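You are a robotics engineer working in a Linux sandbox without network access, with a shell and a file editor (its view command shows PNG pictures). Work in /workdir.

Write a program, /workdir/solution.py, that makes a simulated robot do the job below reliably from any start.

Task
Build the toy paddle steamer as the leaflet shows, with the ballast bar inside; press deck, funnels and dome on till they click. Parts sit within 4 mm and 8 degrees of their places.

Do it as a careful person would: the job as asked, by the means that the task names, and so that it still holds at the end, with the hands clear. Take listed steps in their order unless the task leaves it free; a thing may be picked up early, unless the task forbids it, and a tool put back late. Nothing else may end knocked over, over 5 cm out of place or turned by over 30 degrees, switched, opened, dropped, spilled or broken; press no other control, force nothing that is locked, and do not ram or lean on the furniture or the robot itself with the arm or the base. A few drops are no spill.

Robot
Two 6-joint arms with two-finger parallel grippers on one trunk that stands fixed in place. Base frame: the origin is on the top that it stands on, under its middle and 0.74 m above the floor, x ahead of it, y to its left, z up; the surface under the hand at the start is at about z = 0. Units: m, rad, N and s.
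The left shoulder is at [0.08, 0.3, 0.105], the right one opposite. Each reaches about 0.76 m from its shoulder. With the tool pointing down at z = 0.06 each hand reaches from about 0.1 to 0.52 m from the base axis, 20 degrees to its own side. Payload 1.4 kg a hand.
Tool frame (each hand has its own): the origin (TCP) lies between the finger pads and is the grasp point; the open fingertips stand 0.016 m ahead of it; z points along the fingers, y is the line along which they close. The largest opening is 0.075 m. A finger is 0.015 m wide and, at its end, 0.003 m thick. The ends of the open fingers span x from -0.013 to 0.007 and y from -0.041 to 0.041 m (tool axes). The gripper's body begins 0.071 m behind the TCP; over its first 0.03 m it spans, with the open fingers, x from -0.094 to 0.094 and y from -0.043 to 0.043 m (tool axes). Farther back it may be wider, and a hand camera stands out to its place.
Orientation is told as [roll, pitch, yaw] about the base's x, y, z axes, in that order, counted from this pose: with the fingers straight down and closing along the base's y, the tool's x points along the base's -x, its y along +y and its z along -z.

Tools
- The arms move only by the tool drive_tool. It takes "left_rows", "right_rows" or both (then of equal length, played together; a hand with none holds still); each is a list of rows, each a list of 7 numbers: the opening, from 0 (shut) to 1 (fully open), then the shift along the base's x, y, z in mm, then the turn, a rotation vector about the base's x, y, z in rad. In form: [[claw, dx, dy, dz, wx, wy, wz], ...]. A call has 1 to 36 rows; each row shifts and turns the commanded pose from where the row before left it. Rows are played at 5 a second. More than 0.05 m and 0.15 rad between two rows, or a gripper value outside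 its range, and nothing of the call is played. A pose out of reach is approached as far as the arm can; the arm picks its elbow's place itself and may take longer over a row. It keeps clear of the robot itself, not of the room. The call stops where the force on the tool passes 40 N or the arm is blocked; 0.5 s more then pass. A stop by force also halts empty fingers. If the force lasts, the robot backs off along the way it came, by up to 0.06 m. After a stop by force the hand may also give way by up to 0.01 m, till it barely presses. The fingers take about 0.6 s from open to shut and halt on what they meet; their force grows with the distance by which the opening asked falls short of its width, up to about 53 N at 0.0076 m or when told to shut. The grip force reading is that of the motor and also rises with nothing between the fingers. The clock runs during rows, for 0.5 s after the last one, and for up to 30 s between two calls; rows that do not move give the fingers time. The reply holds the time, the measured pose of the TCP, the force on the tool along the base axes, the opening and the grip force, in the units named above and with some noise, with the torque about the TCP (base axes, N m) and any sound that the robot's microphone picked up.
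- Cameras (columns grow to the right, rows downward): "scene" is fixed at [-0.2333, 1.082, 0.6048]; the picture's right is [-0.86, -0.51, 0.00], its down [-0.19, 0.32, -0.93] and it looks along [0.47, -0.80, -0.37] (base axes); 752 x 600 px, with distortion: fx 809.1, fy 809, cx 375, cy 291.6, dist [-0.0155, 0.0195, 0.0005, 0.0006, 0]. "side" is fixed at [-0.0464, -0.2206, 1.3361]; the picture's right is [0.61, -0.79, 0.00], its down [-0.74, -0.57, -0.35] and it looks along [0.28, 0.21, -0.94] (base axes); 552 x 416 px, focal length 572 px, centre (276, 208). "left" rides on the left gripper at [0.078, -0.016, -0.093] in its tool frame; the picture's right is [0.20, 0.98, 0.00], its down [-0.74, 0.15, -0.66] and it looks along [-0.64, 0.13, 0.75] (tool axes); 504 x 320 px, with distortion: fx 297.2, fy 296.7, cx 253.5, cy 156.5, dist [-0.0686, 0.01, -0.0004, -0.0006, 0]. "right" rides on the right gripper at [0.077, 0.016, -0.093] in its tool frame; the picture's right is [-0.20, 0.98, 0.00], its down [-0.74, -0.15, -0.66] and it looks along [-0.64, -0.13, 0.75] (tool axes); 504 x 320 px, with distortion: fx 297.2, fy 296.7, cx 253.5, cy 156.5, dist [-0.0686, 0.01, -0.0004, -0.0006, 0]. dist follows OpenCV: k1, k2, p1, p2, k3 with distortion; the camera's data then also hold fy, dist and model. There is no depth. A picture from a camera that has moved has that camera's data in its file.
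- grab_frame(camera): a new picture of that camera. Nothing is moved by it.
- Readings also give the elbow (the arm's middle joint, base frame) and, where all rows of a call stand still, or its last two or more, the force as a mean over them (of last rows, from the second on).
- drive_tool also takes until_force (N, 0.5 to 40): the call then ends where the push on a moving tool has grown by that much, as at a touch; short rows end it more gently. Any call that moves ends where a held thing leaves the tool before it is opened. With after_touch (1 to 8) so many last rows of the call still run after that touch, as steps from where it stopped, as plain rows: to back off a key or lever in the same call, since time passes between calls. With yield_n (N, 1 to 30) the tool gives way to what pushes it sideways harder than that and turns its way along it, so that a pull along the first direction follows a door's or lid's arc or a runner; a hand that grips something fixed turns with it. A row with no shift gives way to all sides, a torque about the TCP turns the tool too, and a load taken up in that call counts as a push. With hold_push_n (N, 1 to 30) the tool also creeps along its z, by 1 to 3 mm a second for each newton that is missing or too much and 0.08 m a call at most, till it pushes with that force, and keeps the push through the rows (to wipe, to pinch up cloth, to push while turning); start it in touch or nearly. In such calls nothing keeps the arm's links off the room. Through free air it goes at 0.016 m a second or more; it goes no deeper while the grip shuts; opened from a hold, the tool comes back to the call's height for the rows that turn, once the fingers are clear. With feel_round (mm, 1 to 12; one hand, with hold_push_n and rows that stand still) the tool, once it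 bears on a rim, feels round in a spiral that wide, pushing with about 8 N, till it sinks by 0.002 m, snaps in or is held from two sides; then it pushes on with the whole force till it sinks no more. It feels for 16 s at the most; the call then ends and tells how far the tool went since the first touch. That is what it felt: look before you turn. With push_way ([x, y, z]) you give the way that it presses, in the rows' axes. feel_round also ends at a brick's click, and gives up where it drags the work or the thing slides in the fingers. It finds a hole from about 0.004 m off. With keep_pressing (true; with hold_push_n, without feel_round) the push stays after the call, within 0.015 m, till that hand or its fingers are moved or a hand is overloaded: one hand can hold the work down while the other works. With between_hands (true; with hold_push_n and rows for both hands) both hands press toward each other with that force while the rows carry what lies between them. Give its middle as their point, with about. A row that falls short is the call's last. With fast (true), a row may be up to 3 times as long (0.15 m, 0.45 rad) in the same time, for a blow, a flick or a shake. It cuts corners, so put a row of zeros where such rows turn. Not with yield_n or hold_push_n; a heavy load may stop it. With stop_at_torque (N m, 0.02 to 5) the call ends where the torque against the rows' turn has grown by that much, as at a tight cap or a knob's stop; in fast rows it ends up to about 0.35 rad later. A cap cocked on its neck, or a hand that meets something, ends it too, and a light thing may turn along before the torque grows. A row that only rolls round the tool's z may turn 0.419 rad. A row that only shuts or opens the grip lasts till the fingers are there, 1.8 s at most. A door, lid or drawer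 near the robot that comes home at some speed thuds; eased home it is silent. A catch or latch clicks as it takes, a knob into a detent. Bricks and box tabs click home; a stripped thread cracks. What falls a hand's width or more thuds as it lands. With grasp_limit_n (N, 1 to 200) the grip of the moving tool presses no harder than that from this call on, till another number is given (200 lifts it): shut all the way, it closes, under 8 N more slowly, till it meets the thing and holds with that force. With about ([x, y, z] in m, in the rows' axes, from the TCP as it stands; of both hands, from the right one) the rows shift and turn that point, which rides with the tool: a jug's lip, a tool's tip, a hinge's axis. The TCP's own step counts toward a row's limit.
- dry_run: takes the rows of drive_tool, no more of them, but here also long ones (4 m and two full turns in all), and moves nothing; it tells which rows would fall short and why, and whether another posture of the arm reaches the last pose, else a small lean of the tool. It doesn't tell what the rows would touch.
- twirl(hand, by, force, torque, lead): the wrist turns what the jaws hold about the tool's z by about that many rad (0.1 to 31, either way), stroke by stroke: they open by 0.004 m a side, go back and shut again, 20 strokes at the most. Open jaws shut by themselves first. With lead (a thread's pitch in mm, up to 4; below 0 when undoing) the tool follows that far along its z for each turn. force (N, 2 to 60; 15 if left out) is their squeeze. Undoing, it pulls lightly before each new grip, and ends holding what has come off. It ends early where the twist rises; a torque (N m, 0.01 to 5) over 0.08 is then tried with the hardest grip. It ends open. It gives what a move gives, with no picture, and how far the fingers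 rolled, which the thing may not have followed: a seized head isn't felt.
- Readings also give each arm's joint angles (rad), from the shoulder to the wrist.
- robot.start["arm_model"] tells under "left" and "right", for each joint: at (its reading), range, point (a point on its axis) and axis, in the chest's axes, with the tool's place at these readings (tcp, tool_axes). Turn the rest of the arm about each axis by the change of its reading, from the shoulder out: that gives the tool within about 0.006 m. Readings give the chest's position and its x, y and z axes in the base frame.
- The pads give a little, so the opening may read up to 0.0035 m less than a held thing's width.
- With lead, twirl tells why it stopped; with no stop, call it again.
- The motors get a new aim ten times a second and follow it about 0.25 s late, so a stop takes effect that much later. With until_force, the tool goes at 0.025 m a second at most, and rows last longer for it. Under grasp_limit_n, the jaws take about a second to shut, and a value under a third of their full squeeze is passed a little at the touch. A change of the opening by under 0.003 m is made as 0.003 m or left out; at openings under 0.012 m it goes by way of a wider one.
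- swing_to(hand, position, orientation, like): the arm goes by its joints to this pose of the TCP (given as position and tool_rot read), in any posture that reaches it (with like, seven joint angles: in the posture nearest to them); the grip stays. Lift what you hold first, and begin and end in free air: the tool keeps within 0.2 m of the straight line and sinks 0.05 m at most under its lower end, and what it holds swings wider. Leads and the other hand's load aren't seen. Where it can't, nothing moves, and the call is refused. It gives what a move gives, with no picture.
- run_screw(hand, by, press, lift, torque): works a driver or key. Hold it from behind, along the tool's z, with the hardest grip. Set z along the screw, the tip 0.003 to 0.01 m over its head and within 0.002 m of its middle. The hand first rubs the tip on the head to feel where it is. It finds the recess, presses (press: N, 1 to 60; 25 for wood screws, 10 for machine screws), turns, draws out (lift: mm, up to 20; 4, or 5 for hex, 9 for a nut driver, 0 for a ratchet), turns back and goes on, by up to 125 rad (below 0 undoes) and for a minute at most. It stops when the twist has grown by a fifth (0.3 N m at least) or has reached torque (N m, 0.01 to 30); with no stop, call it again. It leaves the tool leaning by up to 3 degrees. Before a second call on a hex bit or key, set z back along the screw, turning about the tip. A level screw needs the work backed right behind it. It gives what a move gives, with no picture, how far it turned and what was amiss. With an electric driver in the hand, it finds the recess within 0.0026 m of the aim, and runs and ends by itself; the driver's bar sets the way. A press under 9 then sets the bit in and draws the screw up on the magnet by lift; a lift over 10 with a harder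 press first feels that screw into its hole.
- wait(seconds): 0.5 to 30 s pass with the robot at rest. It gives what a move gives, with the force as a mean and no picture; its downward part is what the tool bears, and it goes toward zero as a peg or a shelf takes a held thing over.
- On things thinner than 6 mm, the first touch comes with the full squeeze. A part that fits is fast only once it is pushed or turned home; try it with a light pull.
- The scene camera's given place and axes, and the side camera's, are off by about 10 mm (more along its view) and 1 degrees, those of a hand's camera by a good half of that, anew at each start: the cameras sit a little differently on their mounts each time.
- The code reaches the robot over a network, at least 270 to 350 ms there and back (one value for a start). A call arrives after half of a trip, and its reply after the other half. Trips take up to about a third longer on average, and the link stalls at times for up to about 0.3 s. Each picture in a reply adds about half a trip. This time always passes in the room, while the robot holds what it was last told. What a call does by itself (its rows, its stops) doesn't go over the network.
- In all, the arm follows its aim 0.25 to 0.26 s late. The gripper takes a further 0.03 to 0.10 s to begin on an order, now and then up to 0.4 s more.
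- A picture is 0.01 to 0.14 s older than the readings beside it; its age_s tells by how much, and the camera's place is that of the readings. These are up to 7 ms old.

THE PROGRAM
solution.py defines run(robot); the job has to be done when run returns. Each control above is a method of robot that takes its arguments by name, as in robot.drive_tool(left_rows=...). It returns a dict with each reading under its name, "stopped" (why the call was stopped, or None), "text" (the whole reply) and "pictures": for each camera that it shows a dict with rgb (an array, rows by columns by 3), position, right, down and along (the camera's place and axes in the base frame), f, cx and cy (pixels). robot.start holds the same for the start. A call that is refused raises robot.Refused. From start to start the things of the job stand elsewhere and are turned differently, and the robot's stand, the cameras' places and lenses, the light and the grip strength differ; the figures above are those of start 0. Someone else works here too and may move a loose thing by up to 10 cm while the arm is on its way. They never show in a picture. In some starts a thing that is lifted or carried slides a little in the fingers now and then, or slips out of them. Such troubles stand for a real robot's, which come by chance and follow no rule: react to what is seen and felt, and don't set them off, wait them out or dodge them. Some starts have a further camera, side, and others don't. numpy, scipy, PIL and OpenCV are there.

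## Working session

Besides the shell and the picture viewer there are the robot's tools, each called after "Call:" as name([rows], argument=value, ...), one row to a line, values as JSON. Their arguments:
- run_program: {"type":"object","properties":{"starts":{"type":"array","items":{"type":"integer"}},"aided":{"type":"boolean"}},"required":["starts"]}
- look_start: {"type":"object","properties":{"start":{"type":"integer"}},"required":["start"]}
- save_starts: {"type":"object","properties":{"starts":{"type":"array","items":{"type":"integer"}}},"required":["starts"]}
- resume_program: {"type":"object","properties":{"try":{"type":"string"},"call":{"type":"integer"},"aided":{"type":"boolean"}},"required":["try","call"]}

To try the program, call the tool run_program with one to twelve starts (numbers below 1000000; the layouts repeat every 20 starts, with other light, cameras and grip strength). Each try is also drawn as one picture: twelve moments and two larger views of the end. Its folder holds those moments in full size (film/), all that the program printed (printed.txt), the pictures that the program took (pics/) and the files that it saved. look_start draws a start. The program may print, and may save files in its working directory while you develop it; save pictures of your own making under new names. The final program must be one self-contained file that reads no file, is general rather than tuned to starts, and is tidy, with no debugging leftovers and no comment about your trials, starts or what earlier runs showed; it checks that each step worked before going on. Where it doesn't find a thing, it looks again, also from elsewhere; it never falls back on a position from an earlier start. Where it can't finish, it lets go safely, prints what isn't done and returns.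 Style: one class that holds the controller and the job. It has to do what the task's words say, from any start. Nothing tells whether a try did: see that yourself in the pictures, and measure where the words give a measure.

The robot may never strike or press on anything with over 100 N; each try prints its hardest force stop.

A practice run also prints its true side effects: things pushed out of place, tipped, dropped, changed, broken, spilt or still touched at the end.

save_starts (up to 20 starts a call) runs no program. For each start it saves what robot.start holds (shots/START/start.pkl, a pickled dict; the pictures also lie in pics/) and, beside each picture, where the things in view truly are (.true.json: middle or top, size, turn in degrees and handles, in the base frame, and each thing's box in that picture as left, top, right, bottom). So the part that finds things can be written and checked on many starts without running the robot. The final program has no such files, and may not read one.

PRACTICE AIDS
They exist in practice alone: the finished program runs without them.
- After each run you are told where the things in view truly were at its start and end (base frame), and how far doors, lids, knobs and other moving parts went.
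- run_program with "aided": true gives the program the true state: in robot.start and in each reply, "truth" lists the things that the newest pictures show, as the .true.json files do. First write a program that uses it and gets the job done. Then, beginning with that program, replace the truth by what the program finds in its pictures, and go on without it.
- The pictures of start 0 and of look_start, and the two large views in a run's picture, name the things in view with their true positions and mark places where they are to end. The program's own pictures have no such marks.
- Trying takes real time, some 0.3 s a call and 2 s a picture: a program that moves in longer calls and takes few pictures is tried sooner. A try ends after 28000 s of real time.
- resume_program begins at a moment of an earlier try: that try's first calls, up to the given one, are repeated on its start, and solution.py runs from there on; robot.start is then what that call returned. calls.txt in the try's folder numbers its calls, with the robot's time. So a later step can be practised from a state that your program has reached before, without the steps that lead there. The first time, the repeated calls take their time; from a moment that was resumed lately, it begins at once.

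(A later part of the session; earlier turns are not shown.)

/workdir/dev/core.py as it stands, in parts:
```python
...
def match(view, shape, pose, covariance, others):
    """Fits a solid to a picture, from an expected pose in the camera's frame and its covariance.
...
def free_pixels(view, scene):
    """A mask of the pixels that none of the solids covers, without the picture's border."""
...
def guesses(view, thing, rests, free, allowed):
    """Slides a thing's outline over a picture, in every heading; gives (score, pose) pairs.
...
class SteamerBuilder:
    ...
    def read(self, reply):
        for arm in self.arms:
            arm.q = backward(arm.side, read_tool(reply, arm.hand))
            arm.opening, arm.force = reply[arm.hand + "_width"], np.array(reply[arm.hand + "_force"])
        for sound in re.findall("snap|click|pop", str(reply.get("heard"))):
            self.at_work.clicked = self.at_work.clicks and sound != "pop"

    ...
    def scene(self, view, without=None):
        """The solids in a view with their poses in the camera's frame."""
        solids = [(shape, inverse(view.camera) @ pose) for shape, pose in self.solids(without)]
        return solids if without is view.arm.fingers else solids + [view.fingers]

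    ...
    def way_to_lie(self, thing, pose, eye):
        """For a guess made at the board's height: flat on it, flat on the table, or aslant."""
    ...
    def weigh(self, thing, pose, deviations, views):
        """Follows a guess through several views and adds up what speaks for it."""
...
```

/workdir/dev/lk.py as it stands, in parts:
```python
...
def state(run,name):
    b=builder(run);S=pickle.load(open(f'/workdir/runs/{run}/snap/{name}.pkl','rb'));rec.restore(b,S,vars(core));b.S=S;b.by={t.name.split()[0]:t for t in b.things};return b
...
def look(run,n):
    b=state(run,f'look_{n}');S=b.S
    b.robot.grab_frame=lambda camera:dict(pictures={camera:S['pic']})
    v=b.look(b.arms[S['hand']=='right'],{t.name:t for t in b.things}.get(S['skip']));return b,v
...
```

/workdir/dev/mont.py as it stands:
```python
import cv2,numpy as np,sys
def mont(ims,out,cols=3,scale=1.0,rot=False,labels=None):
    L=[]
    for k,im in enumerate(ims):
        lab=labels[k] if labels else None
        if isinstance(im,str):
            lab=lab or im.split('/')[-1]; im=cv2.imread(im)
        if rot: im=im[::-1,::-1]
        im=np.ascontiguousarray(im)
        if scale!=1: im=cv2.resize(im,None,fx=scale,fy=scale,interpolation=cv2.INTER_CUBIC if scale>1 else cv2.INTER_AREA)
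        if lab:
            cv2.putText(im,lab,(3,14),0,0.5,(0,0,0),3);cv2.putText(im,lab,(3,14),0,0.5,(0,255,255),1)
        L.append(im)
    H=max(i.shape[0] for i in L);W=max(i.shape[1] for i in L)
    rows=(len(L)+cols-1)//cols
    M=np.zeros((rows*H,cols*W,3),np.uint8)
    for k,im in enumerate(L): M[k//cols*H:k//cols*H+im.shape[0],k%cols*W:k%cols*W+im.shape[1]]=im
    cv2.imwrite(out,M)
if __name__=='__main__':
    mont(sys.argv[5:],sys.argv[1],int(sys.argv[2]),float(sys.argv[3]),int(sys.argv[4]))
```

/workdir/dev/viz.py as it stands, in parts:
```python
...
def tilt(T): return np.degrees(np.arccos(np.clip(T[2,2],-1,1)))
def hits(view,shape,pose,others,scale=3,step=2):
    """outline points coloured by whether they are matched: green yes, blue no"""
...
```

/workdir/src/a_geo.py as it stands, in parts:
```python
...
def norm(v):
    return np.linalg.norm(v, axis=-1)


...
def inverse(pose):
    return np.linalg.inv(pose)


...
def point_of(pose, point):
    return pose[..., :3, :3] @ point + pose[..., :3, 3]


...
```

Call:
run_program(starts=[20,23,27], aided=true)

```text
start 20: the program ran to its end; ended at 800 s after 470 calls; force stops 0; side effects: none; picture: runs/017_start20/film.png
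truly, at the start (base frame, m): ballast bar middle [0.252, 0.201, 0.017], turned -133.0 degrees; paddle wheel middle [0.27, 0.279, 0.036], turned -90.0 degrees; toy cabin middle [0.376, 0.301, 0.023], turned -105.0 degrees; cabin roof middle [0.465, -0.12, 0.03], turned -90.0 degrees; toy wheelhouse middle [0.195, -0.141, 0.024], turned 127.0 degrees; toy lifebuoy middle [0.218, -0.215, 0.014], turned -42.0 degrees; toy barrel middle [0.424, -0.235, 0.022], turned 51.0 degrees; toy mast middle [0.275, -0.11, 0.049], turned -90.0 degrees; toy deck middle [0.465, 0.315, 0.04], turned -90.0 degrees; toy funnel middle [0.456, 0.179, 0.02], turned 143.0 degrees; toy funnel middle [0.433, 0.114, 0.02], turned 11.0 degrees; wheelhouse dome middle [0.513, -0.241, 0.018], turned 46.0 degrees; grey work board middle [0.365, 0.08, 0.02], turned -90.0 degrees; toy hull middle [0.345, 0.081, 0.037], turned -90.0 degrees; paddle steamer leaflet middle [0.615, 0.093, 0.133], turned -90.0 degrees; yellow t-shirt middle [0.324, 0.614, 0.032], its own corners (two of the hem, then the upper outer ends) [[0.235, 0.606, 0.002], [0.309, 0.619, 0.001], [0.368, 0.516, 0.001], [0.265, 0.69, 0.001]], the middle of its top edge [0.411, 0.591, 0.002], 22% lying open
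truly, at the end (base frame, m): ballast bar middle [0.345, 0.088, 0.023], turned 91.0 degrees; paddle wheel middle [0.27, 0.279, 0.036], turned -90.0 degrees; toy cabin middle [0.376, 0.301, 0.023], turned -105.0 degrees; cabin roof middle [0.465, -0.12, 0.03], turned -90.0 degrees; toy wheelhouse middle [0.195, -0.141, 0.024], turned 127.0 degrees; toy lifebuoy middle [0.218, -0.215, 0.014], turned -42.0 degrees; toy barrel middle [0.424, -0.235, 0.022], turned 51.0 degrees; toy mast middle [0.346, -0.031, 0.087], turned 60.0 degrees; toy deck middle [0.465, 0.315, 0.04], turned -90.0 degrees; toy funnel middle [0.456, 0.182, 0.02], turned 97.0 degrees; toy funnel middle [0.433, 0.117, 0.02], turned 80.0 degrees; wheelhouse dome middle [0.513, -0.241, 0.018], turned 46.0 degrees; toy hull middle [0.345, 0.082, 0.037], turned -90.0 degrees; grey work board middle [0.365, 0.08, 0.02], turned -90.0 degrees; yellow t-shirt middle [0.324, 0.614, 0.032], its own corners (two of the hem, then the upper outer ends) [[0.235, 0.606, 0.002], [0.309, 0.619, 0.001], [0.368, 0.516, 0.001], [0.265, 0.69, 0.001]], the middle of its top edge [0.411, 0.591, 0.002], 22% lying open; paddle steamer leaflet middle [0.615, 0.093, 0.133], turned -90.0 degrees
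ballast bar [25, None, 39]
mast [20, 18, 20, 17]
calls 470 real 1297 cpu 54 sim 799.6

start 23: the program ran to its end; ended at 820 s after 460 calls; force stops 0; side effects: none; picture: runs/017_start23/film.png
truly, at the start (base frame, m): ballast bar middle [0.312, 0.344, 0.016], turned 25.0 degrees; paddle wheel middle [0.22, 0.179, 0.036], turned -90.0 degrees; toy cabin middle [0.315, 0.25, 0.023], turned -90.0 degrees; cabin roof middle [0.415, -0.22, 0.03], turned -90.0 degrees; toy wheelhouse middle [0.166, -0.291, 0.028], turned 31.0 degrees; toy lifebuoy middle [0.249, -0.385, 0.012], turned 143.0 degrees; toy barrel middle [0.162, -0.409, 0.01], turned 173.0 degrees; toy mast middle [0.225, -0.21, 0.049], turned -90.0 degrees; toy deck middle [0.415, 0.215, 0.04], turned -90.0 degrees; toy funnel middle [0.359, 0.009, 0.02], turned 88.0 degrees; toy funnel middle [0.403, 0.022, 0.02], turned -28.0 degrees; wheelhouse dome middle [0.471, -0.33, 0.016], turned 110.0 degrees; yellow t-shirt middle [0.274, 0.514, 0.032], its own corners (two of the hem, then the upper outer ends) [[0.185, 0.506, 0.002], [0.259, 0.519, 0.001], [0.318, 0.416, 0.001], [0.215, 0.59, 0.001]], the middle of its top edge [0.361, 0.491, 0.002], 22% lying open; toy hull middle [0.295, -0.019, 0.037], turned -90.0 degrees; brown work board middle [0.502, -0.14, -0.087], turned -90.0 degrees; grey work board middle [0.315, -0.02, 0.02], turned -90.0 degrees
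truly, at the end (base frame, m): ballast bar middle [0.293, -0.014, 0.023], turned -89.0 degrees; paddle wheel middle [0.22, 0.179, 0.036], turned -90.0 degrees; toy cabin middle [0.315, 0.25, 0.023], turned -90.0 degrees; cabin roof middle [0.415, -0.22, 0.03], turned -90.0 degrees; toy wheelhouse middle [0.166, -0.291, 0.028], turned 31.0 degrees; toy lifebuoy middle [0.249, -0.385, 0.012], turned 142.0 degrees; toy barrel middle [0.162, -0.409, 0.01], turned 173.0 degrees; toy mast middle [0.296, -0.131, 0.087], turned 151.0 degrees; toy deck middle [0.415, 0.215, 0.04], turned -90.0 degrees; toy funnel middle [0.362, 0.009, 0.02], turned 1.0 degrees; toy funnel middle [0.405, 0.024, 0.02], turned 48.0 degrees; wheelhouse dome middle [0.472, -0.33, 0.016], turned 110.0 degrees; toy hull middle [0.294, -0.019, 0.037], turned -89.0 degrees; grey work board middle [0.315, -0.02, 0.02], turned -90.0 degrees; yellow t-shirt middle [0.274, 0.514, 0.032], its own corners (two of the hem, then the upper outer ends) [[0.185, 0.506, 0.002], [0.259, 0.519, 0.001], [0.318, 0.416, 0.001], [0.215, 0.59, 0.001]], the middle of its top edge [0.361, 0.491, 0.002], 22% lying open; paddle steamer leaflet middle [0.565, -0.02, 0.133], turned -90.0 degrees
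ballast bar [139, 38, 70]
mast [31, 41, 12, 16]
calls 460 real 1231 cpu 70 sim 819.0

start 27: the program ran to its end; ended at 190 s after 58 calls; force stops 0; side effects: none; picture: runs/017_start27/film.png
truly, at the start (base frame, m): ballast bar middle [0.195, 0.387, 0.01], turned 99.0 degrees; paddle wheel middle [0.27, 0.229, 0.036], turned -90.0 degrees; toy cabin middle [0.474, 0.26, 0.023], turned 99.0 degrees; cabin roof middle [0.465, -0.17, 0.03], turned -90.0 degrees; toy wheelhouse middle [0.195, -0.179, 0.023], turned -169.0 degrees; toy lifebuoy middle [0.379, -0.338, 0.011], turned -13.0 degrees; toy barrel middle [0.292, -0.299, 0.022], turned 124.0 degrees; toy mast middle [0.275, -0.16, 0.049], turned -90.0 degrees; toy deck middle [0.201, 0.096, 0.038], turned -46.0 degrees; toy funnel middle [0.464, -0.02, 0.02], turned 169.0 degrees; toy funnel middle [0.334, -0.264, 0.02], turned -63.0 degrees; wheelhouse dome middle [0.503, -0.298, 0.018], turned 5.0 degrees; grey work board middle [0.365, 0.03, 0.02], turned -90.0 degrees; yellow t-shirt middle [0.324, 0.564, 0.032], its own corners (two of the hem, then the upper outer ends) [[0.235, 0.556, 0.002], [0.309, 0.569, 0.001], [0.368, 0.466, 0.001], [0.265, 0.64, 0.001]], the middle of its top edge [0.411, 0.541, 0.002], 22% lying open; toy hull middle [0.345, 0.031, 0.037], turned -90.0 degrees; paddle steamer leaflet middle [0.624, -0.035, 0.133], turned -90.0 degrees
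truly, at the end (base frame, m): ballast bar middle [0.195, 0.387, 0.01], turned 99.0 degrees; paddle wheel middle [0.27, 0.229, 0.036], turned -90.0 degrees; toy cabin middle [0.474, 0.26, 0.023], turned 99.0 degrees; cabin roof middle [0.465, -0.17, 0.03], turned -90.0 degrees; toy wheelhouse middle [0.195, -0.179, 0.023], turned -169.0 degrees; toy lifebuoy middle [0.379, -0.338, 0.011], turned -13.0 degrees; toy barrel middle [0.292, -0.299, 0.022], turned 124.0 degrees; toy mast middle [0.275, -0.16, 0.049], turned -90.0 degrees; toy deck middle [0.201, 0.096, 0.038], turned -46.0 degrees; toy funnel middle [0.464, -0.02, 0.02], turned 169.0 degrees; toy funnel middle [0.334, -0.264, 0.02], turned -63.0 degrees; wheelhouse dome middle [0.503, -0.298, 0.018], turned 5.0 degrees; yellow t-shirt middle [0.324, 0.564, 0.032], its own corners (two of the hem, then the upper outer ends) [[0.235, 0.556, 0.002], [0.309, 0.569, 0.001], [0.368, 0.466, 0.001], [0.265, 0.64, 0.001]], the middle of its top edge [0.411, 0.541, 0.002], 22% lying open; grey work board middle [0.365, 0.03, 0.02], turned -90.0 degrees; toy hull middle [0.345, 0.031, 0.037], turned -90.0 degrees; paddle steamer leaflet middle [0.624, -0.035, 0.133], turned -90.0 degrees
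File "solution.py", line 1609, in plan
    raise RuntimeError(f"no hand can get at the {part.name}")
RuntimeError: no hand can get at the ballast bar

calls 58 real 283 cpu 34 sim 188.8
```

```bash
cd /workdir/runs; grep -E -B1 "TAP|> enter" 017_start20/log.txt | grep -v "^--" | sed -E 's/.*(look [a-z]+ #[0-9]+ hull:[^ ]+).* ((bar|mast):[^ ]+) .*inhand/\1 \2/' | paste -sd' ' | sed 's/ look /\nlook /g; s/> carry/\n> carry/g' | tr -s ' ' | cut -c1-230 | head -36; sed -n '/> enter/,$p' 017_start20/log.txt | sed -E 's/ (funnel|wheel|cabin|deck):[^ ]+//g' | head -22 | cut -c1-170; tail -12 017_start27/log.txt | cut -c1-200
```

```text
> carry left hull #66 t=192 > enter left 0.0062 #67 t=199
look left #68 hull:0.93/4/230 bar:0.90/4/89 [ 0.5 -0.2 0.2] [ 5.3 -14.6 17.6] off [ 0.1 1.4 17.6] 28 TAP truth [346. 85. 40.] y89 t1 est-true [0.5 0.2 0.4] hull [345. 80. 37.] y-90 t0 est-true [ 0.2 -0.1 0.1]
look left #71 hull:0.93/3/240 bar:0.90/4/89 [ 0.5 -0.2 0.2] [ 6.9 -15.2 15.7] off [ 1.6 1. 10.9] 26 TAP truth [346. 84. 34.] y90 t1 est-true [ 0.1 -0.3 -0.2] hull [345. 80. 37.] y-90 t0 est-true [ 0.2 -0.1 0.1]
look left #76 hull:0.93/2/236 bar:0.92/3/89 [ 0.5 -0.2 0.2] [ 7. -15.3 14.6] off [ 1.4 0.8 11. ] 25 TAP truth [346. 84. 34.] y91 t1 est-true [-0.1 -0.2 -0.1] hull [345. 80. 37.] y-90 t0 est-true [ 0.1 -0.1 0.1]
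look left #80 hull:0.94/1/240 bar:0.92/3/89 [ 0.5 -0.2 0.1] [ 6.2 -19.4 13.4] off [1. 0.4 7.9] 31 TAP truth [346. 84. 31.] y91 t2 est-true [-0.5 0.2 -0.2] hull [345. 81. 37.] y-90 t0 est-true [ 0.1 -1.1 0.1]
look left #82 hull:0.92/5/238 bar:0.91/3/89 [ 0.5 -0.1 0.1] [ 6. -19.8 12.4] off [1. 0.2 8.2] 31 TAP truth [345. 84. 31.] y91 t2 est-true [0.3 0.1 0.1] hull [345. 81. 37.] y-90 t0 est-true [ 0.1 -1.2 0.1]
look left #86 hull:0.94/1/228 bar:0.92/3/88 [ 0.5 -0.1 0.1] [ 6.3 -19.2 11.8] off [ 0.3 1.1 14.7] 21 TAP truth [346. 85. 37.] y91 t1 est-true [ 0.2 -0.1 0.6] hull [345. 81. 37.] y-90 t0 est-true [ 0.1 -1.2 0.1]
look left #92 hull:0.91/2/243 bar:0.94/2/76 [ 0.4 -0.1 0.1] [ 2.7 -22.8 12.2] off [-1. -0.3 1.7] 42 TAP truth [345. 87. 24.] y91 t3 est-true [-0.5 -0.7 0.6] hull [345. 81. 37.] y-90 t0 est-true [-0.1 -1.1 0.1] 
> carry left hull #93 t=236 > enter left 0.0062 #94 t=239
look left #95 hull:0.93/5/211 bar:0.91/2/90 [ 0.5 -0.1 -0.1] [ -1.4 -23. 11.3] off [-2.1 -1.4 20.2] 22 TAP truth [344. 87. 43.] y90 t1 est-true [-0.5 0.4 0.1] hull [345. 81. 37.] y-90 t0 est-true [-0.1 -1.1 0.1]
look left #98 hull:0.93/0/234 bar:0.91/2/89 [ 0.4 -0.1 0.1] [ 6.6 -21.4 9.5] off [ 1.2 1.1 11.1] 23 TAP truth [346. 84. 34.] y91 t1 est-true [ 0. 0.1 -0. ] hull [345. 81. 37.] y-90 t0 est-true [-0.1 -1.1 0.2]
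look left #101 hull:0.92/2/231 bar:0.91/2/89 [ 0.4 -0.1 0.1] [ 6.6 -21.5 8.9] off [ 1. 0.8 11.2] 22 TAP truth [346. 84. 34.] y91 t1 est-true [-0.2 0.3 0.2] hull [345. 81. 37.] y-90 t0 est-true [-0.1 -1.1 0.2]
look left #105 hull:0.93/2/235 bar:0.90/2/89 [ 0.4 -0.1 0. ] [ 5.1 -29.2 7.5] off [0.5 0.4 7.7] 26 TAP truth [346. 85. 30.] y91 t1 est-true [-0.7 -0.3 0.7] hull [345. 81. 37.] y-90 t0 est-true [-0. -1.1 0.2]
look left #107 hull:0.93/2/232 bar:0.90/2/89 [ 0.4 -0.1 0. ] [ 5.1 -29.3 7.1] off [0.5 0.3 8. ] 26 TAP truth [346. 85. 30.] y91 t1 est-true [-0.7 -0.3 1. ] hull [345. 81. 37.] y-90 t0 est-true [-0. -1.2 0.2]
look left #113 hull:0.93/1/230 bar:0.91/2/89 [ 0.4 -0.1 -0. ] [ 5.8 -29.4 6.7] off [ 0.6 0.5 11. ] 27 TAP truth [346. 85. 34.] y91 t0 est-true [-0.5 -0.4 0. ] hull [345. 81. 37.] y-90 t0 est-true [-0. -1.1 0.2]
look left #116 hull:0.93/1/225 bar:0.91/2/88 [ 0.4 -0.1 -0. ] [ 5.8 -28.7 6.5] off [-1. 0.7 11.5] 20 TAP truth [346. 86. 34.] y91 t1 est-true [-0.3 0.2 0.4] hull [345. 81. 37.] y-90 t0 est-true [-0. -1.2 0.2]
look left #118 hull:0.94/1/229 bar:0.91/2/89 [ 0.3 -0.1 -0. ] [ 5.9 -28.7 5.9] off [-0.1 0.8 11.2] 24 TAP truth [346. 85. 34.] y91 t1 est-true [-0.3 0.3 0.2] hull [345. 81. 37.] y-90 t0 est-true [-0. -1.2 0.2]
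look left #122 hull:0.93/0/231 bar:0.91/2/88 [ 0.3 -0.1 -0. ] [ 4.4 -32.7 5.9] off [-0.5 0.3 8. ] 27 TAP truth [346. 86. 31.] y91 t1 est-true [-0.8 -0.3 -0. ] hull [345. 81. 37.] y-90 t0 est-true [-0. -1.2 0.2]
look left #124 hull:0.93/7/230 bar:0.91/2/88 [ 0.3 -0.1 -0. ] [ 4.1 -32.6 5.7] off [-0.6 0.3 8.1] 26 TAP truth [346. 86. 30.] y91 t1 est-true [-0.7 -0.2 1.1] hull [345. 81. 37.] y-90 t0 est-true [ 0. -1.2 0.2]
look left #130 hull:0.94/1/226 bar:0.91/2/88 [ 0.3 -0.1 -0.1] [ 4.9 -32. 5.2] off [-0.6 0.8 10.9] 23 TAP truth [346. 86. 33.] y91 t1 est-true [-0.2 -0.2 0.9] hull [345. 81. 37.] y-90 t0 est-true [-0. -1.2 0.2]
look left #135 hull:0.94/1/222 bar:0.91/2/88 [ 0.3 -0.1 -0.1] [ 4.5 -32. 5.3] off [-1.5 0.2 11.1] 21 TAP truth [345. 87. 34.] y91 t1 est-true [ 0.2 -0.4 0.1] hull [345. 81. 37.] y-90 t0 est-true [-0. -1.2 0.2]
look left #139 hull:0.93/1/215 bar:0.90/2/89 [ 0.3 -0. -0. ] [ 2.6 -30.4 6.3] off [-2.1 -0.5 6.6] 22 TAP truth [345. 88. 29.] y91 t2 est-true [-0.6 -0.6 0.7] hull [345. 81. 37.] y-90 t0 est-true [-0. -1.1 0.2]
look left #141 hull:0.93/9/212 bar:0.89/2/89 [ 0.3 -0. -0. ] [ 2.6 -30.5 6.2] off [-2.1 -0.6 7.4] 23 TAP truth [345. 88. 30.] y91 t2 est-true [-0.6 -0.6 0.5] hull [345. 81. 37.] y-90 t0 est-true [ 0. -1.1 0.3]
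look left #145 hull:0.92/1/227 bar:0.93/2/88 [ 0.3 -0.1 -0. ] [ 4.2 -29.5 4.7] off [ 0.3 -0.3 11.8] 25 TAP truth [345. 85. 34.] y92 t1 est-true [-0.3 -0. 0.8] hull [345. 81. 37.] y-90 t0 est-true [ 0. -1.1 0.3]
look left #147 hull:0.91/1/220 bar:0.91/2/88 [ 0.3 -0.1 -0. ] [ 3.7 -29.4 4.8] off [-0.5 -0.8 12. ] 23 TAP truth [344. 86. 35.] y91 t1 est-true [ 0.2 -0.3 0.1] hull [345. 81. 37.] y-90 t0 est-true [ 0. -1.1 0.3]
look left #149 hull:0.91/0/222 bar:0.92/2/88 [ 0.3 -0.1 -0. ] [ 3.8 -29.5 4.3] off [ 0.3 -0.6 11.9] 25 TAP truth [345. 85. 34.] y91 t1 est-true [-0.6 -0.1 0.9] hull [345. 81. 37.] y-90 t0 est-true [-0. -1.1 0.3]
look left #153 hull:0.92/0/225 bar:0.92/2/88 [ 0.3 -0.1 -0.1] [ 4. -31.8 5.2] off [-0.4 -1.3 7.7] 31 TAP truth [344. 86. 30.] y91 t1 est-true [-0.4 -0.4 0.8] hull [345. 81. 37.] y-90 t0 est-true [-0.1 -1.1 0.3]
look left #155 hull:0.89/6/227 bar:0.92/2/88 [ 0.2 -0.1 -0. ] [ 4.4 -32. 4.8] off [-0.2 -1.1 7.7] 29 TAP truth [344. 86. 30.] y91 t1 est-true [-0.1 -0.6 0.7] hull [345. 81. 37.] y-90 t0 est-true [-0.1 -1.2 0.3]
look left #157 hull:0.94/1/222 bar:0.92/2/89 [ 0.2 -0.1 -0. ] [ 5.5 -32. 4.8] off [-1.7 1.5 9.1] 12 TAP truth [347. 87. 31.] y91 t1 est-true [-0.4 -0. 1.2] hull [345. 81. 37.] y-90 t0 est-true [ 0. -1.1 0.3]
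look left #161 hull:0.93/8/229 bar:0.92/2/89 [ 0.3 -0. -0.1] [ 3. -32.1 4.8] off [-1.4 3.5 14.6] 15 TAP truth [349. 87. 37.] y91 t2 est-true [-0.4 -0.4 0.6] hull [345. 81. 37.] y-90 t0 est-true [ 0.1 -1.1 0.3]
look left #164 hull:0.92/1/228 bar:0.93/2/89 [ 0.3 -0.1 -0.1] [ 6.1 -30.8 4. ] off [-0.2 2.2 12.9] 17 TAP truth [348. 85. 35.] y91 t1 est-true [-0.7 0.4 1. ] hull [345. 81. 37.] y-90 t0 est-true [ 0.1 -1.2 0.3]
look left #169 hull:0.94/0/229 bar:0.91/2/89 [ 0.2 -0.1 -0.1] [ 5.3 -32.7 4. ] off [-0.8 1.5 8.1] 15 TAP truth [347. 86. 30.] y91 t1 est-true [-0.3 -0. 1.1] hull [345. 81. 37.] y-90 t0 est-true [ 0.2 -1.2 0.3]
look left #171 hull:0.94/2/226 bar:0.92/2/89 [ 0.3 -0.1 -0.1] [ 5.8 -31.7 4.2] off [-0.9 1.3 9.4] 16 TAP truth [347. 86. 32.] y91 t1 est-true [-0.4 0.1 0.5] hull [345. 81. 37.] y-90 t0 est-true [ 0.3 -1.2 0.3]
look left #177 hull:0.93/1/222 bar:0.92/2/89 [ 0.3 -0.1 -0.1] [ 5.8 -31.6 3.9] off [-1.6 1.6 12.5] 11 TAP truth [347. 87. 35.] y91 t1 est-true [-0.1 -0.2 0.6] hull [345. 81. 37.] y-90 t0 est-true [ 0.3 -1.1 0.3]
look left #182 hull:0.93/2/216 bar:0.93/2/89 [ 0.2 -0. -0. ] [ 5.7 -33.7 4.1] off [-2. 0.9 8.4] 16 TAP truth [347. 88. 31.] y91 t1 est-true [-0.8 -0.8 0.5] hull [345. 81. 37.] y-90 t0 est-true [ 0.3 -1.1 0.3]
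> enter left 0.0062 #67 t=199
 look left #68 hull:0.93/4/230 bar:0.90/4/89 | inhand [ 0.5 -0.2  0.2] [  5.3 -14.6  17.6] off [ 0.1  1.4 17.6] 28
      TAP truth [346.  85.  40.] y89 t1 est-true [0.5 0.2 0.4] hull [345.  80.  37.] y-90 t0 est-true [ 0.2 -0.1  0.1]
 line_up left #70x2 miss [ 0.8 -0.  -0.2  3.4 33.4 -2.3]
 look left #71 hull:0.93/3/240 bar:0.90/4/89 | inhand [ 0.5 -0.2  0.2] [  6.9 -15.2  15.7] off [ 1.6  1.  10.9] 26
      TAP truth [346.  84.  34.] y90 t1 est-true [ 0.1 -0.3 -0.2] hull [345.  80.  37.] y-90 t0 est-true [ 0.2 -0.1  0.1]
 line_up left #75x4 miss [ 0.6 -0.3 -0.8  0.6 34.3  1.3]
 look left #76 hull:0.93/2/236 bar:0.92/3/89 | inhand [ 0.5 -0.2  0.2] [  7.  -15.3  14.6] off [ 1.4  0.8 11. ] 25
      TAP truth [346.  84.  34.] y91 t1 est-true [-0.1 -0.2 -0.1] hull [345.  80.  37.] y-90 t0 est-true [ 0.1 -0.1  0.1]
 sink left 0.0365 #79x3 False left 4.4 F[-4.9  4.6  3.3] w19.6
 look left #80 hull:0.94/1/240 bar:0.92/3/89 | inhand [ 0.5 -0.2  0.1] [  6.2 -19.4  13.4] off [1.  0.4 7.9] 31
      TAP truth [346.  84.  31.] y91 t2 est-true [-0.5  0.2 -0.2] hull [345.  81.  37.] y-90 t0 est-true [ 0.1 -1.1  0.1]
 glide left #81 miss [-0.2  0.3 -2.1  6.3  7.   4.4] F[ 6.3 -5.1  0.2] w19.6
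 look left #82 hull:0.92/5/238 bar:0.91/3/89 | inhand [ 0.5 -0.1  0.1] [  6.  -19.8  12.4] off [1.  0.2 8.2] 31
      TAP truth [345.  84.  31.] y91 t2 est-true [0.3 0.1 0.1] hull [345.  81.  37.] y-90 t0 est-true [ 0.1 -1.2  0.1]
 line_up left #85x3 miss [ 0.8 -0.2  2.   0.5 31.1  2.4]
 look left #86 hull:0.94/1/228 bar:0.92/3/88 | inhand [ 0.5 -0.1  0.1] [  6.3 -19.2  11.8] off [ 0.3  1.1 14.7] 21
      TAP truth [346.  85.  37.] y91 t1 est-true [ 0.2 -0.1  0.6] hull [345.  81.  37.] y-90 t0 est-true [ 0.1 -1.2  0.1]
 sink left 0.03645 #88x2 True left -0.4 F[-2.5  2.5 -0.9] w19.6
 sink left 0.02904 #91x3 False left 5.5 F[-5.2  5.7  3.7] w19.6
 look left #92 hull:0.91/2/243 bar:0.94/2/76 | inhand [ 0.4 -0.1  0.1] [  2.7 -22.8  12.2] off [-1.  -0.3  1.7] 42
      TAP truth [345.  87.  24.] y91 t3 est-true [-0.5 -0.7  0.6] hull [345.  81.  37.] y-90 t0 est-true [-0.1 -1.1  0.1]
  recognise ballast bar #54 0.56:9t@476,380 0.57:9t@498,360 0.57:8t@245,383 0.54:6t@497,360 [4s]
> locate ballast bar #54 t=154
  look left ballast bar #56 cabin:0.94/0/187
  look left ballast bar #58 cabin:0.97/1/68
  recognise ballast bar #58 0.49:-3t@485,368 0.49:-4t@485,369 0.45:-10@469,379 0.43:-14t@447,379
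 examine ballast bar #58x4 True [483.6 376.9  14.2] y2 t59 truth [195. 387.  10.] y99 t90 est-true [288.6 -10.1   4.2]
 EXC plan ballast bar RuntimeError('no hand can get at the ballast bar')
  File "solution.py", line 1951, in test
  File "solution.py", line 1609, in plan
    raise RuntimeError(f"no hand can get at the {part.name}")
RuntimeError: no hand can get at the ballast bar
```

```bash
cd /workdir/dev; cat lk.py; cat sv.py | head -40; sed -n 1,30p ../runs/017_start27/log.txt | cut -c1-150
```

```text
"""replay a recorded look: lk.py run n [n...]"""
import sys,pickle,time,glob,rec,core
from viz import *
from core import *
_B={}
def builder(run):
    if run not in _B:
        S=pickle.load(open(f'/workdir/runs/{run}/snap/start.pkl','rb')) if glob.glob(f'/workdir/runs/{run}/snap/start.pkl') else pickle.load(open('/workdir/shots/0/start.pkl','rb'))
        _B.clear();_B[run]=SteamerBuilder(Record(start=S))
    return _B[run]
def state(run,name):
    b=builder(run);S=pickle.load(open(f'/workdir/runs/{run}/snap/{name}.pkl','rb'));rec.restore(b,S,vars(core));b.S=S;b.by={t.name.split()[0]:t for t in b.things};return b
def raw(run,n):
    b=state(run,f'look_{n}');S=b.S;arm=b.arms[S['hand']=='right']
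    arm.q=backward(arm.side,read_camera(S['pic'])@inverse(arm.camera.local));return b,b.new_view(arm,S['pic'])
def look(run,n):
    b=state(run,f'look_{n}');S=b.S
    b.robot.grab_frame=lambda camera:dict(pictures={camera:S['pic']})
    v=b.look(b.arms[S['hand']=='right'],{t.name:t for t in b.things}.get(S['skip']));return b,v
def told(b): return ' '.join('%s%s:%.2f/%.0f/%d'%('' if t.seen else '!',t.name.split()[-1][:6],t.fit.share,t.fit.surprise,t.fit.length) for t in b.things if t.seen is not None)
if __name__=='__main__':
    ims=[];run=None
    for a in sys.argv[1:]:
        if 'start' in a:run=a;continue
        b,v=look(run,int(a.rstrip('r')));print(a,told(b));ims.append(draw(b,v,2,[] if a[-1]=='r' else None))
    mont(ims,'../v/a.png',2 if len(ims)<=4 else 3,1 if len(ims)<=4 else .66,rot=True)
from core import *
from drv import camT
np.set_printoptions(precision=2,suppress=True,linewidth=200)
rng=np.random.default_rng(0)
q=rng.uniform([-0.8,-0.6,0.6,0.8,0.7,-1.95],[1.2,0.7,2.2,1.48,2.45,1.95],(300000,6)).round(2)
T=forward(1,q);C=T@camT('left');c,r=hand_balls(0.0);B=apply(T,c[-13:])
wall=lambda P:P[...,0]-0.468-0.51*np.minimum(P[...,2],0.27)
ok=(T[:,2,3]>0.19)&(C[:,2,3]<0.40)&(C[:,2,3]>0.28)&(C[:,2,2]<-0.75)&(B[...,2].min(1)>0.22)&(wall(B).max(1)<-0.1)&(wall(T[:,:3,3])<-0.06)&(B[...,0].min(1)>0.15)&(T[:,0,3]>0.17)&(B[...,1].min(1)>-0.0)
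q,C=q[ok][:6000],C[ok][:6000];print(len(q))
G=np.array([(x,y,0.02) for x in np.arange(0.11,0.60,0.025) for y in np.arange(-0.55,0.551,0.025)]);mir=np.arange(len(G)).reshape(20,-1)[:,::-1].ravel()
P=apply(inverse(C),G);uv=P[...,:2]/P[...,2:]*297+[253,157]
F=apply(inverse(camT('left')),finger_solid(0).corners);m=np.zeros((320,504),np.uint8);cv2.fillConvexPoly(m,cv2.convexHull((F[:,:2]/F[:,2:]*297+[253,157]).astype(np.int32)),1);m[[0,-1]]=1;m[:,[0,-1]]=1
dist=cv2.distanceTransform(1-m,2,3);d=dist[np.clip(uv[...,1],0,319).astype(int),np.clip(uv[...,0],0,503).astype(int)]*P[...,2]/297
ray=G-C[:,None,:3,3];cosv=-unit(ray)[...,2]
Q=np.clip((d-0.025)/0.03,0,1)*np.clip((cosv-0.6)/0.25,0,1)*np.clip(0.33/P[...,2],0,1)
Q2=Q[:,mir];val=lambda cov:(1-np.exp(-1.2*cov)).mean(-1)
N=5;sel=[]
for it in range(4*N):
    if len(sel)==N:sel.pop(0)
    cov=sum((Q[i]+Q2[i] for i in sel),np.zeros(len(G)));sel.append(val(cov+Q+Q2).argmax())
cov=sum(Q[i]+Q2[i] for i in sel);print(cov.reshape(20,-1)[::2,22::2].round(1))
for i in sorted(sel,key=lambda i:q[i,5]):print(q[i].tolist(),C[i,:3,3],C[i,:3,2],forward(1,q[i])[:3,3])
> get_bearings #0 t=0
 look left #6 
 look left #8 
 look right #13 
 look right #15 
  recognise boat #16 0.80:310@350,32 0.57:61@348,35 0.28:-125@367,-68 [2s]
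 find_boat #16 True [350.   27.1  37. ] y-90 t0 truth [345.  31.  37.] y-90 t0 est-true [ 5.  -3.9  0. ] [2s]
 look left #18 hull:0.78/3/310
 look left #20 hull:0.90/2/444
 look left #22 hull:0.51/4/369
 look right #25 hull:0.85/1/248
 look right #27 hull:0.90/3/605
 look right #29 hull:0.75/1/243
 > survey #29 t=86
  look left #32 
  look left #34 hull:0.78/1/344
  look left #37 hull:0.79/1/319
  look left #39 hull:0.81/2/343
  look left #41 hull:0.81/1/296
  look right #44 
  look right #46 hull:0.83/3/184
  look right #49 hull:0.86/1/251
  look right #51 hull:0.85/1/148
  look right #53 hull:0.77/0/72
 > find_parts #54 t=154
  recognise dome #54 0.88:43t@502,-298
  recognise paddle wheel #54 0.71:28t@270,229 0.44:-4t@285,548 0.45:-4t@337,525 0.38:-7t@362,551 [3s]
  recognise roof #54 0.90:152t@466,-169 0.76:99t@466,-169
  recognise mast #54 0.71:17t@272,-154
  recognise barrel #54 0.81:30@291,-298
```

```bash
cd /workdir/dev; export OMP_NUM_THREADS=1; python3 lk.py 017_start27 32r 34r 37r 39r 41r 58; cat viz.py; cat zm.py
```

```text
32r 
34r hull:0.78/1/344
37r hull:0.79/1/319
39r hull:0.81/2/343
41r hull:0.81/1/296
58 cabin:0.97/1/68
import numpy as np,cv2
import core as C
from mont import mont
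np.set_printoptions(precision=2,suppress=True,linewidth=200)
NAMES={'toy hull':'hull','toy deck':'deck','toy cabin':'cabin','cabin roof':'roof','toy wheelhouse':'wheelhouse','toy funnel':'funnel','wheelhouse dome':'dome','toy barrel':'barrel','toy lifebuoy':'lifebuoy','toy mast':'mast','paddle wheel':'paddle wheel','ballast bar':'ballast bar','grey work board':'work board'}
def draw(b,view,scale=2,items=None):
    im=cv2.resize(np.clip(view.rgb,0,255).astype(np.uint8)[...,::-1],None,fx=scale,fy=scale,interpolation=cv2.INTER_CUBIC)
    if items is None:
        items=b.scene(view)
        if b.board.local is not None:items=items+[(b.board.shape,C.inverse(view.camera)@b.pose_of(b.board))]
    for i,(m,T) in enumerate(items):
        E=C.outline(view,m,T,items[:i]+items[i+1:],step=3/scale)
        for u,v in ((E.pixels+0.5)*scale-0.5).round().astype(int): im[v,u]=(255,255,0) if im[v,u].mean()<150 else (255,0,120)
    return im
def centre(b,t,pose=None): return C.point_of(b.pose_of(t) if pose is None else pose,t.shape.centre)
def tilt(T): return np.degrees(np.arccos(np.clip(T[2,2],-1,1)))
def hits(view,shape,pose,others,scale=3,step=2):
    """outline points coloured by whether they are matched: green yes, blue no"""
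    im=cv2.resize(np.clip(view.rgb,0,255).astype(np.uint8)[...,::-1],None,fx=scale,fy=scale,interpolation=cv2.INTER_CUBIC)
    E=C.outline(view,shape,pose,others,step=step)
    if not len(E.points):return im
    p,s=C.edges_near(view,E,3);f=(s*np.exp(-.5*(p/.8)**2)).sum(1)
    px=((E.pixels+0.5)*scale-0.5).round().astype(int)
    for (u,v),g in zip(px,f): im[v:v+2,u:u+2]=(0,255,0) if g>0.4 else (255,120,0)
    lo=np.maximum(px.min(0)-25,0);hi=px.max(0)+25
    return im[lo[1]:hi[1],lo[0]:hi[0]]
"""zm.py run n[:name]...: zoom on a thing, raw and with its model"""
from lk import *
ims=[]
for a in sys.argv[1:]:
    if 'start' in a:run=a;continue
    n,*nm=a.split(':');b,v=look(run,int(n));t=b.by[nm[0]] if nm else v.arm.load;print(a,told(b))
    px=project(v,apply(b.relative(v.arm.camera,t),t.shape.corners));c=(px.max(0)+px.min(0))/2;r=int((px.max(0)-px.min(0)).max()/2+(int(nm[1]) if len(nm)>1 else 14))
    k=max(2,round(240/r))
    for th in ([],None):
        im=np.pad(draw(b,v,k,th),((400*k,400*k),(400*k,400*k),(0,0)));x,y=((c+400)*k).astype(int)
        ims.append(cv2.resize(im[y-r*k:y+r*k,x-r*k:x+r*k],(480,480),interpolation=cv2.INTER_AREA))
mont(ims,'../v/a.png',4,1,rot=True)
```

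View /workdir/v/a.png

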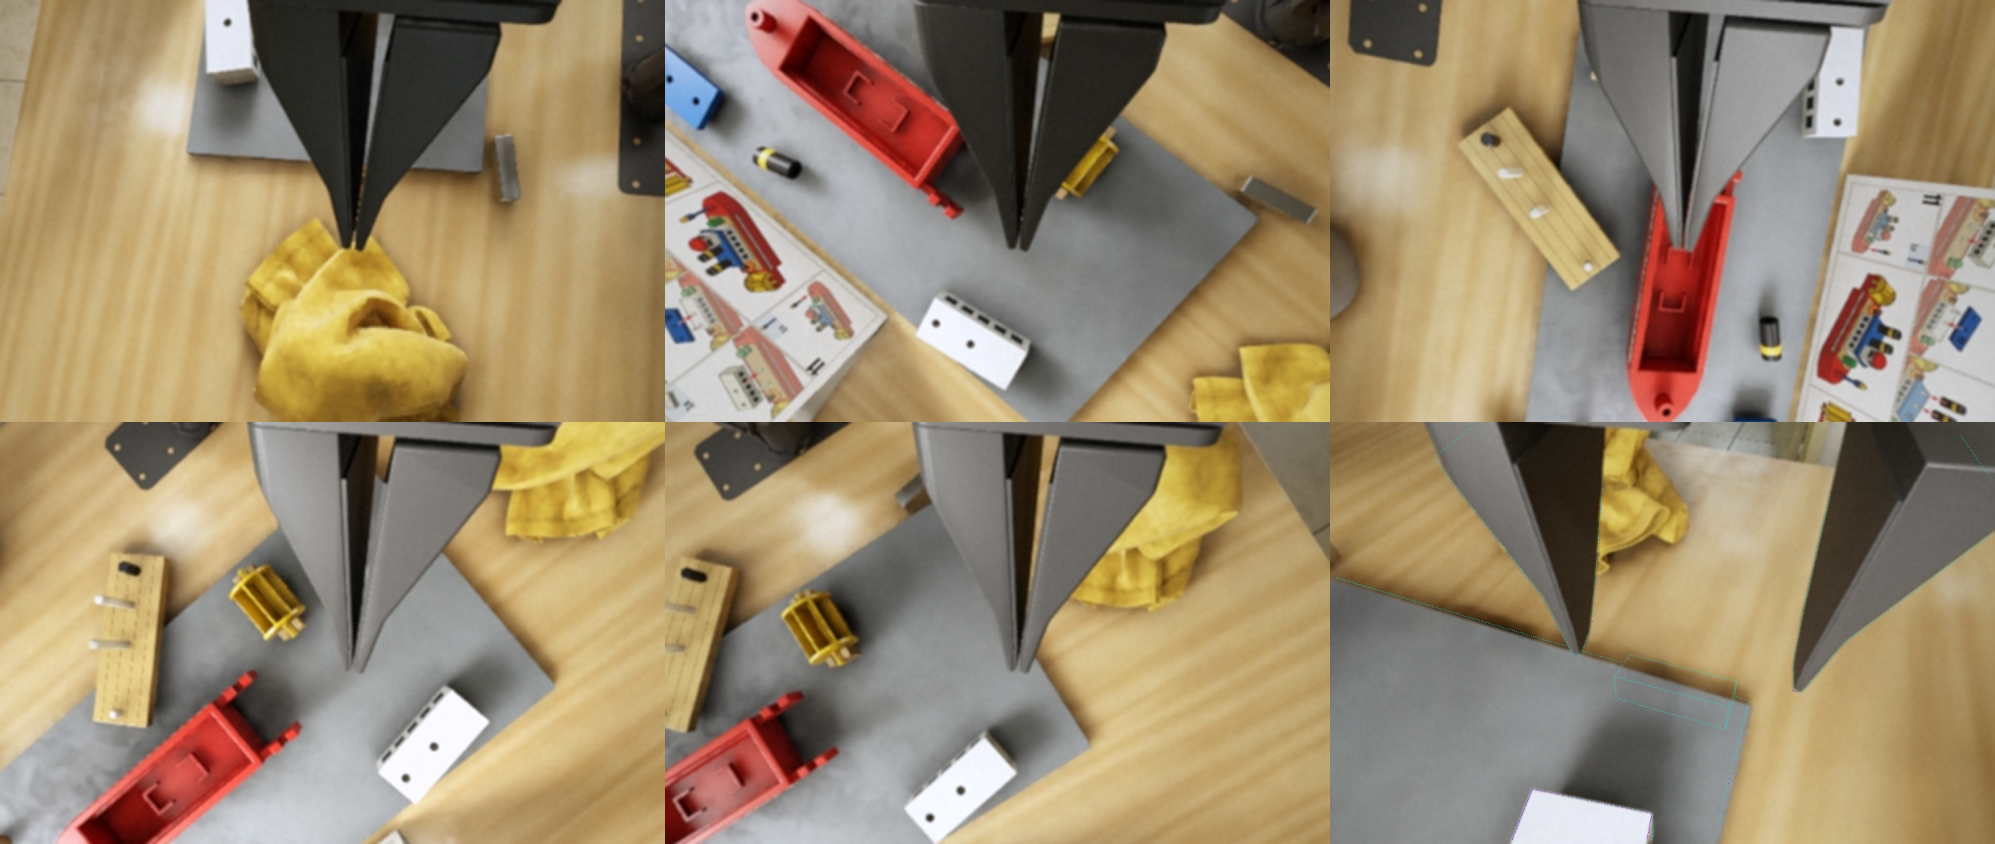

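```bash
cd /workdir/dev; export OMP_NUM_THREADS=1; cat > rb.py <<'EOF'
"""rb.py run part: replay the first survey's recognition"""
from lk import *
import re
def survey(run,k=0):
    L=open(f'../runs/{run}/log.txt').read().split('> survey')[k+1].split('\n')[1:]
    ns=[]
    for l in L:
        m=re.match(r' *look \w+ #(\d+)',l)
        if m:ns.append(int(m[1]))
        elif '!!' not in l:break
    V=[look(run,n)[1] for n in ns]
    f=min((f for f in glob.glob(f'../runs/{run}/snap/*_*.pkl') if int(f.split('_')[-1][:-4])>=ns[-1]+1),key=lambda f:int(f.split('_')[-1][:-4]))
    return state(run,f.split('/')[-1][:-4]),V
if __name__=='__main__':
    b,V=survey(sys.argv[1]);t=b.by[sys.argv[2]];at=np.array(eval(sys.argv[3]))/1000;ims=[]
    for v in V:
        G=guesses(v,t,t.rests[:t.usual],free_pixels(v,b.scene(v,t)),b.within_reach);G.sort(key=lambda g:-g[0])
        N=[g for g in G if norm(point_of(g[1],t.shape.centre)[:2]-at)<0.02]
        print(['%.2f@%d,%d'%(s,*p[:2,3]*1000) for s,p in G[:2]],['%.2f@%d,%d'%(s,*p[:2,3]*1000) for s,p in N[:2]])
        for s,p in N[:2]:
            r=b.weigh(t,*b.way_to_lie(t,p,v.camera[:3,3]),[v]+[o for o in V if o is not v]);print('   ',r.share,r.evidence,r.pose[:3,3],tilt(r.pose))
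            ims.append(cv2.resize(hits(v,t.shape,inverse(v.camera)@r.pose,b.scene(v,t),6),(400,400)))
    mont(ims,'../v/a.png',4,1)
EOF
python3 rb.py 017_start27 ballast 195,387
```

```text
['0.59@469,385', '0.58@492,348'] ['0.53@195,392', '0.43@195,392']
    0.756140821523466 33.56229432550849 [0.2  0.39 0.01] 86.55602227600558
    0.7826614992778562 33.756976812909464 [0.2  0.39 0.01] 90.00650640565631
['0.53@458,-90', '0.50@451,-88'] ['0.45@200,384', '0.33@200,384']
    0.7828337697271668 31.664569120489894 [0.2  0.39 0.02] 94.19340789424123
    0.7727928988166669 32.971292235396696 [0.2  0.39 0.01] 92.02476242139653
['0.48@454,-89', '0.48@454,-89'] []
['0.56@498,350', '0.54@498,355'] []
['0.56@479,377', '0.53@500,359'] ['0.27@199,387', '0.26@196,384']
    0.7957460464015754 34.9158392054996 [0.2  0.39 0.01] 91.58499887761916
    0.7689045647617986 31.809161215149217 [0.2  0.39 0.01] 92.35203818573622
['0.50@473,-331', '0.49@474,-326'] []
['0.49@291,-261', '0.48@421,-168'] []
['0.50@272,-121', '0.49@419,-139'] []
['0.47@425,-159', '0.43@435,-159'] []
['0.52@105,-243', '0.50@100,-244'] []
```

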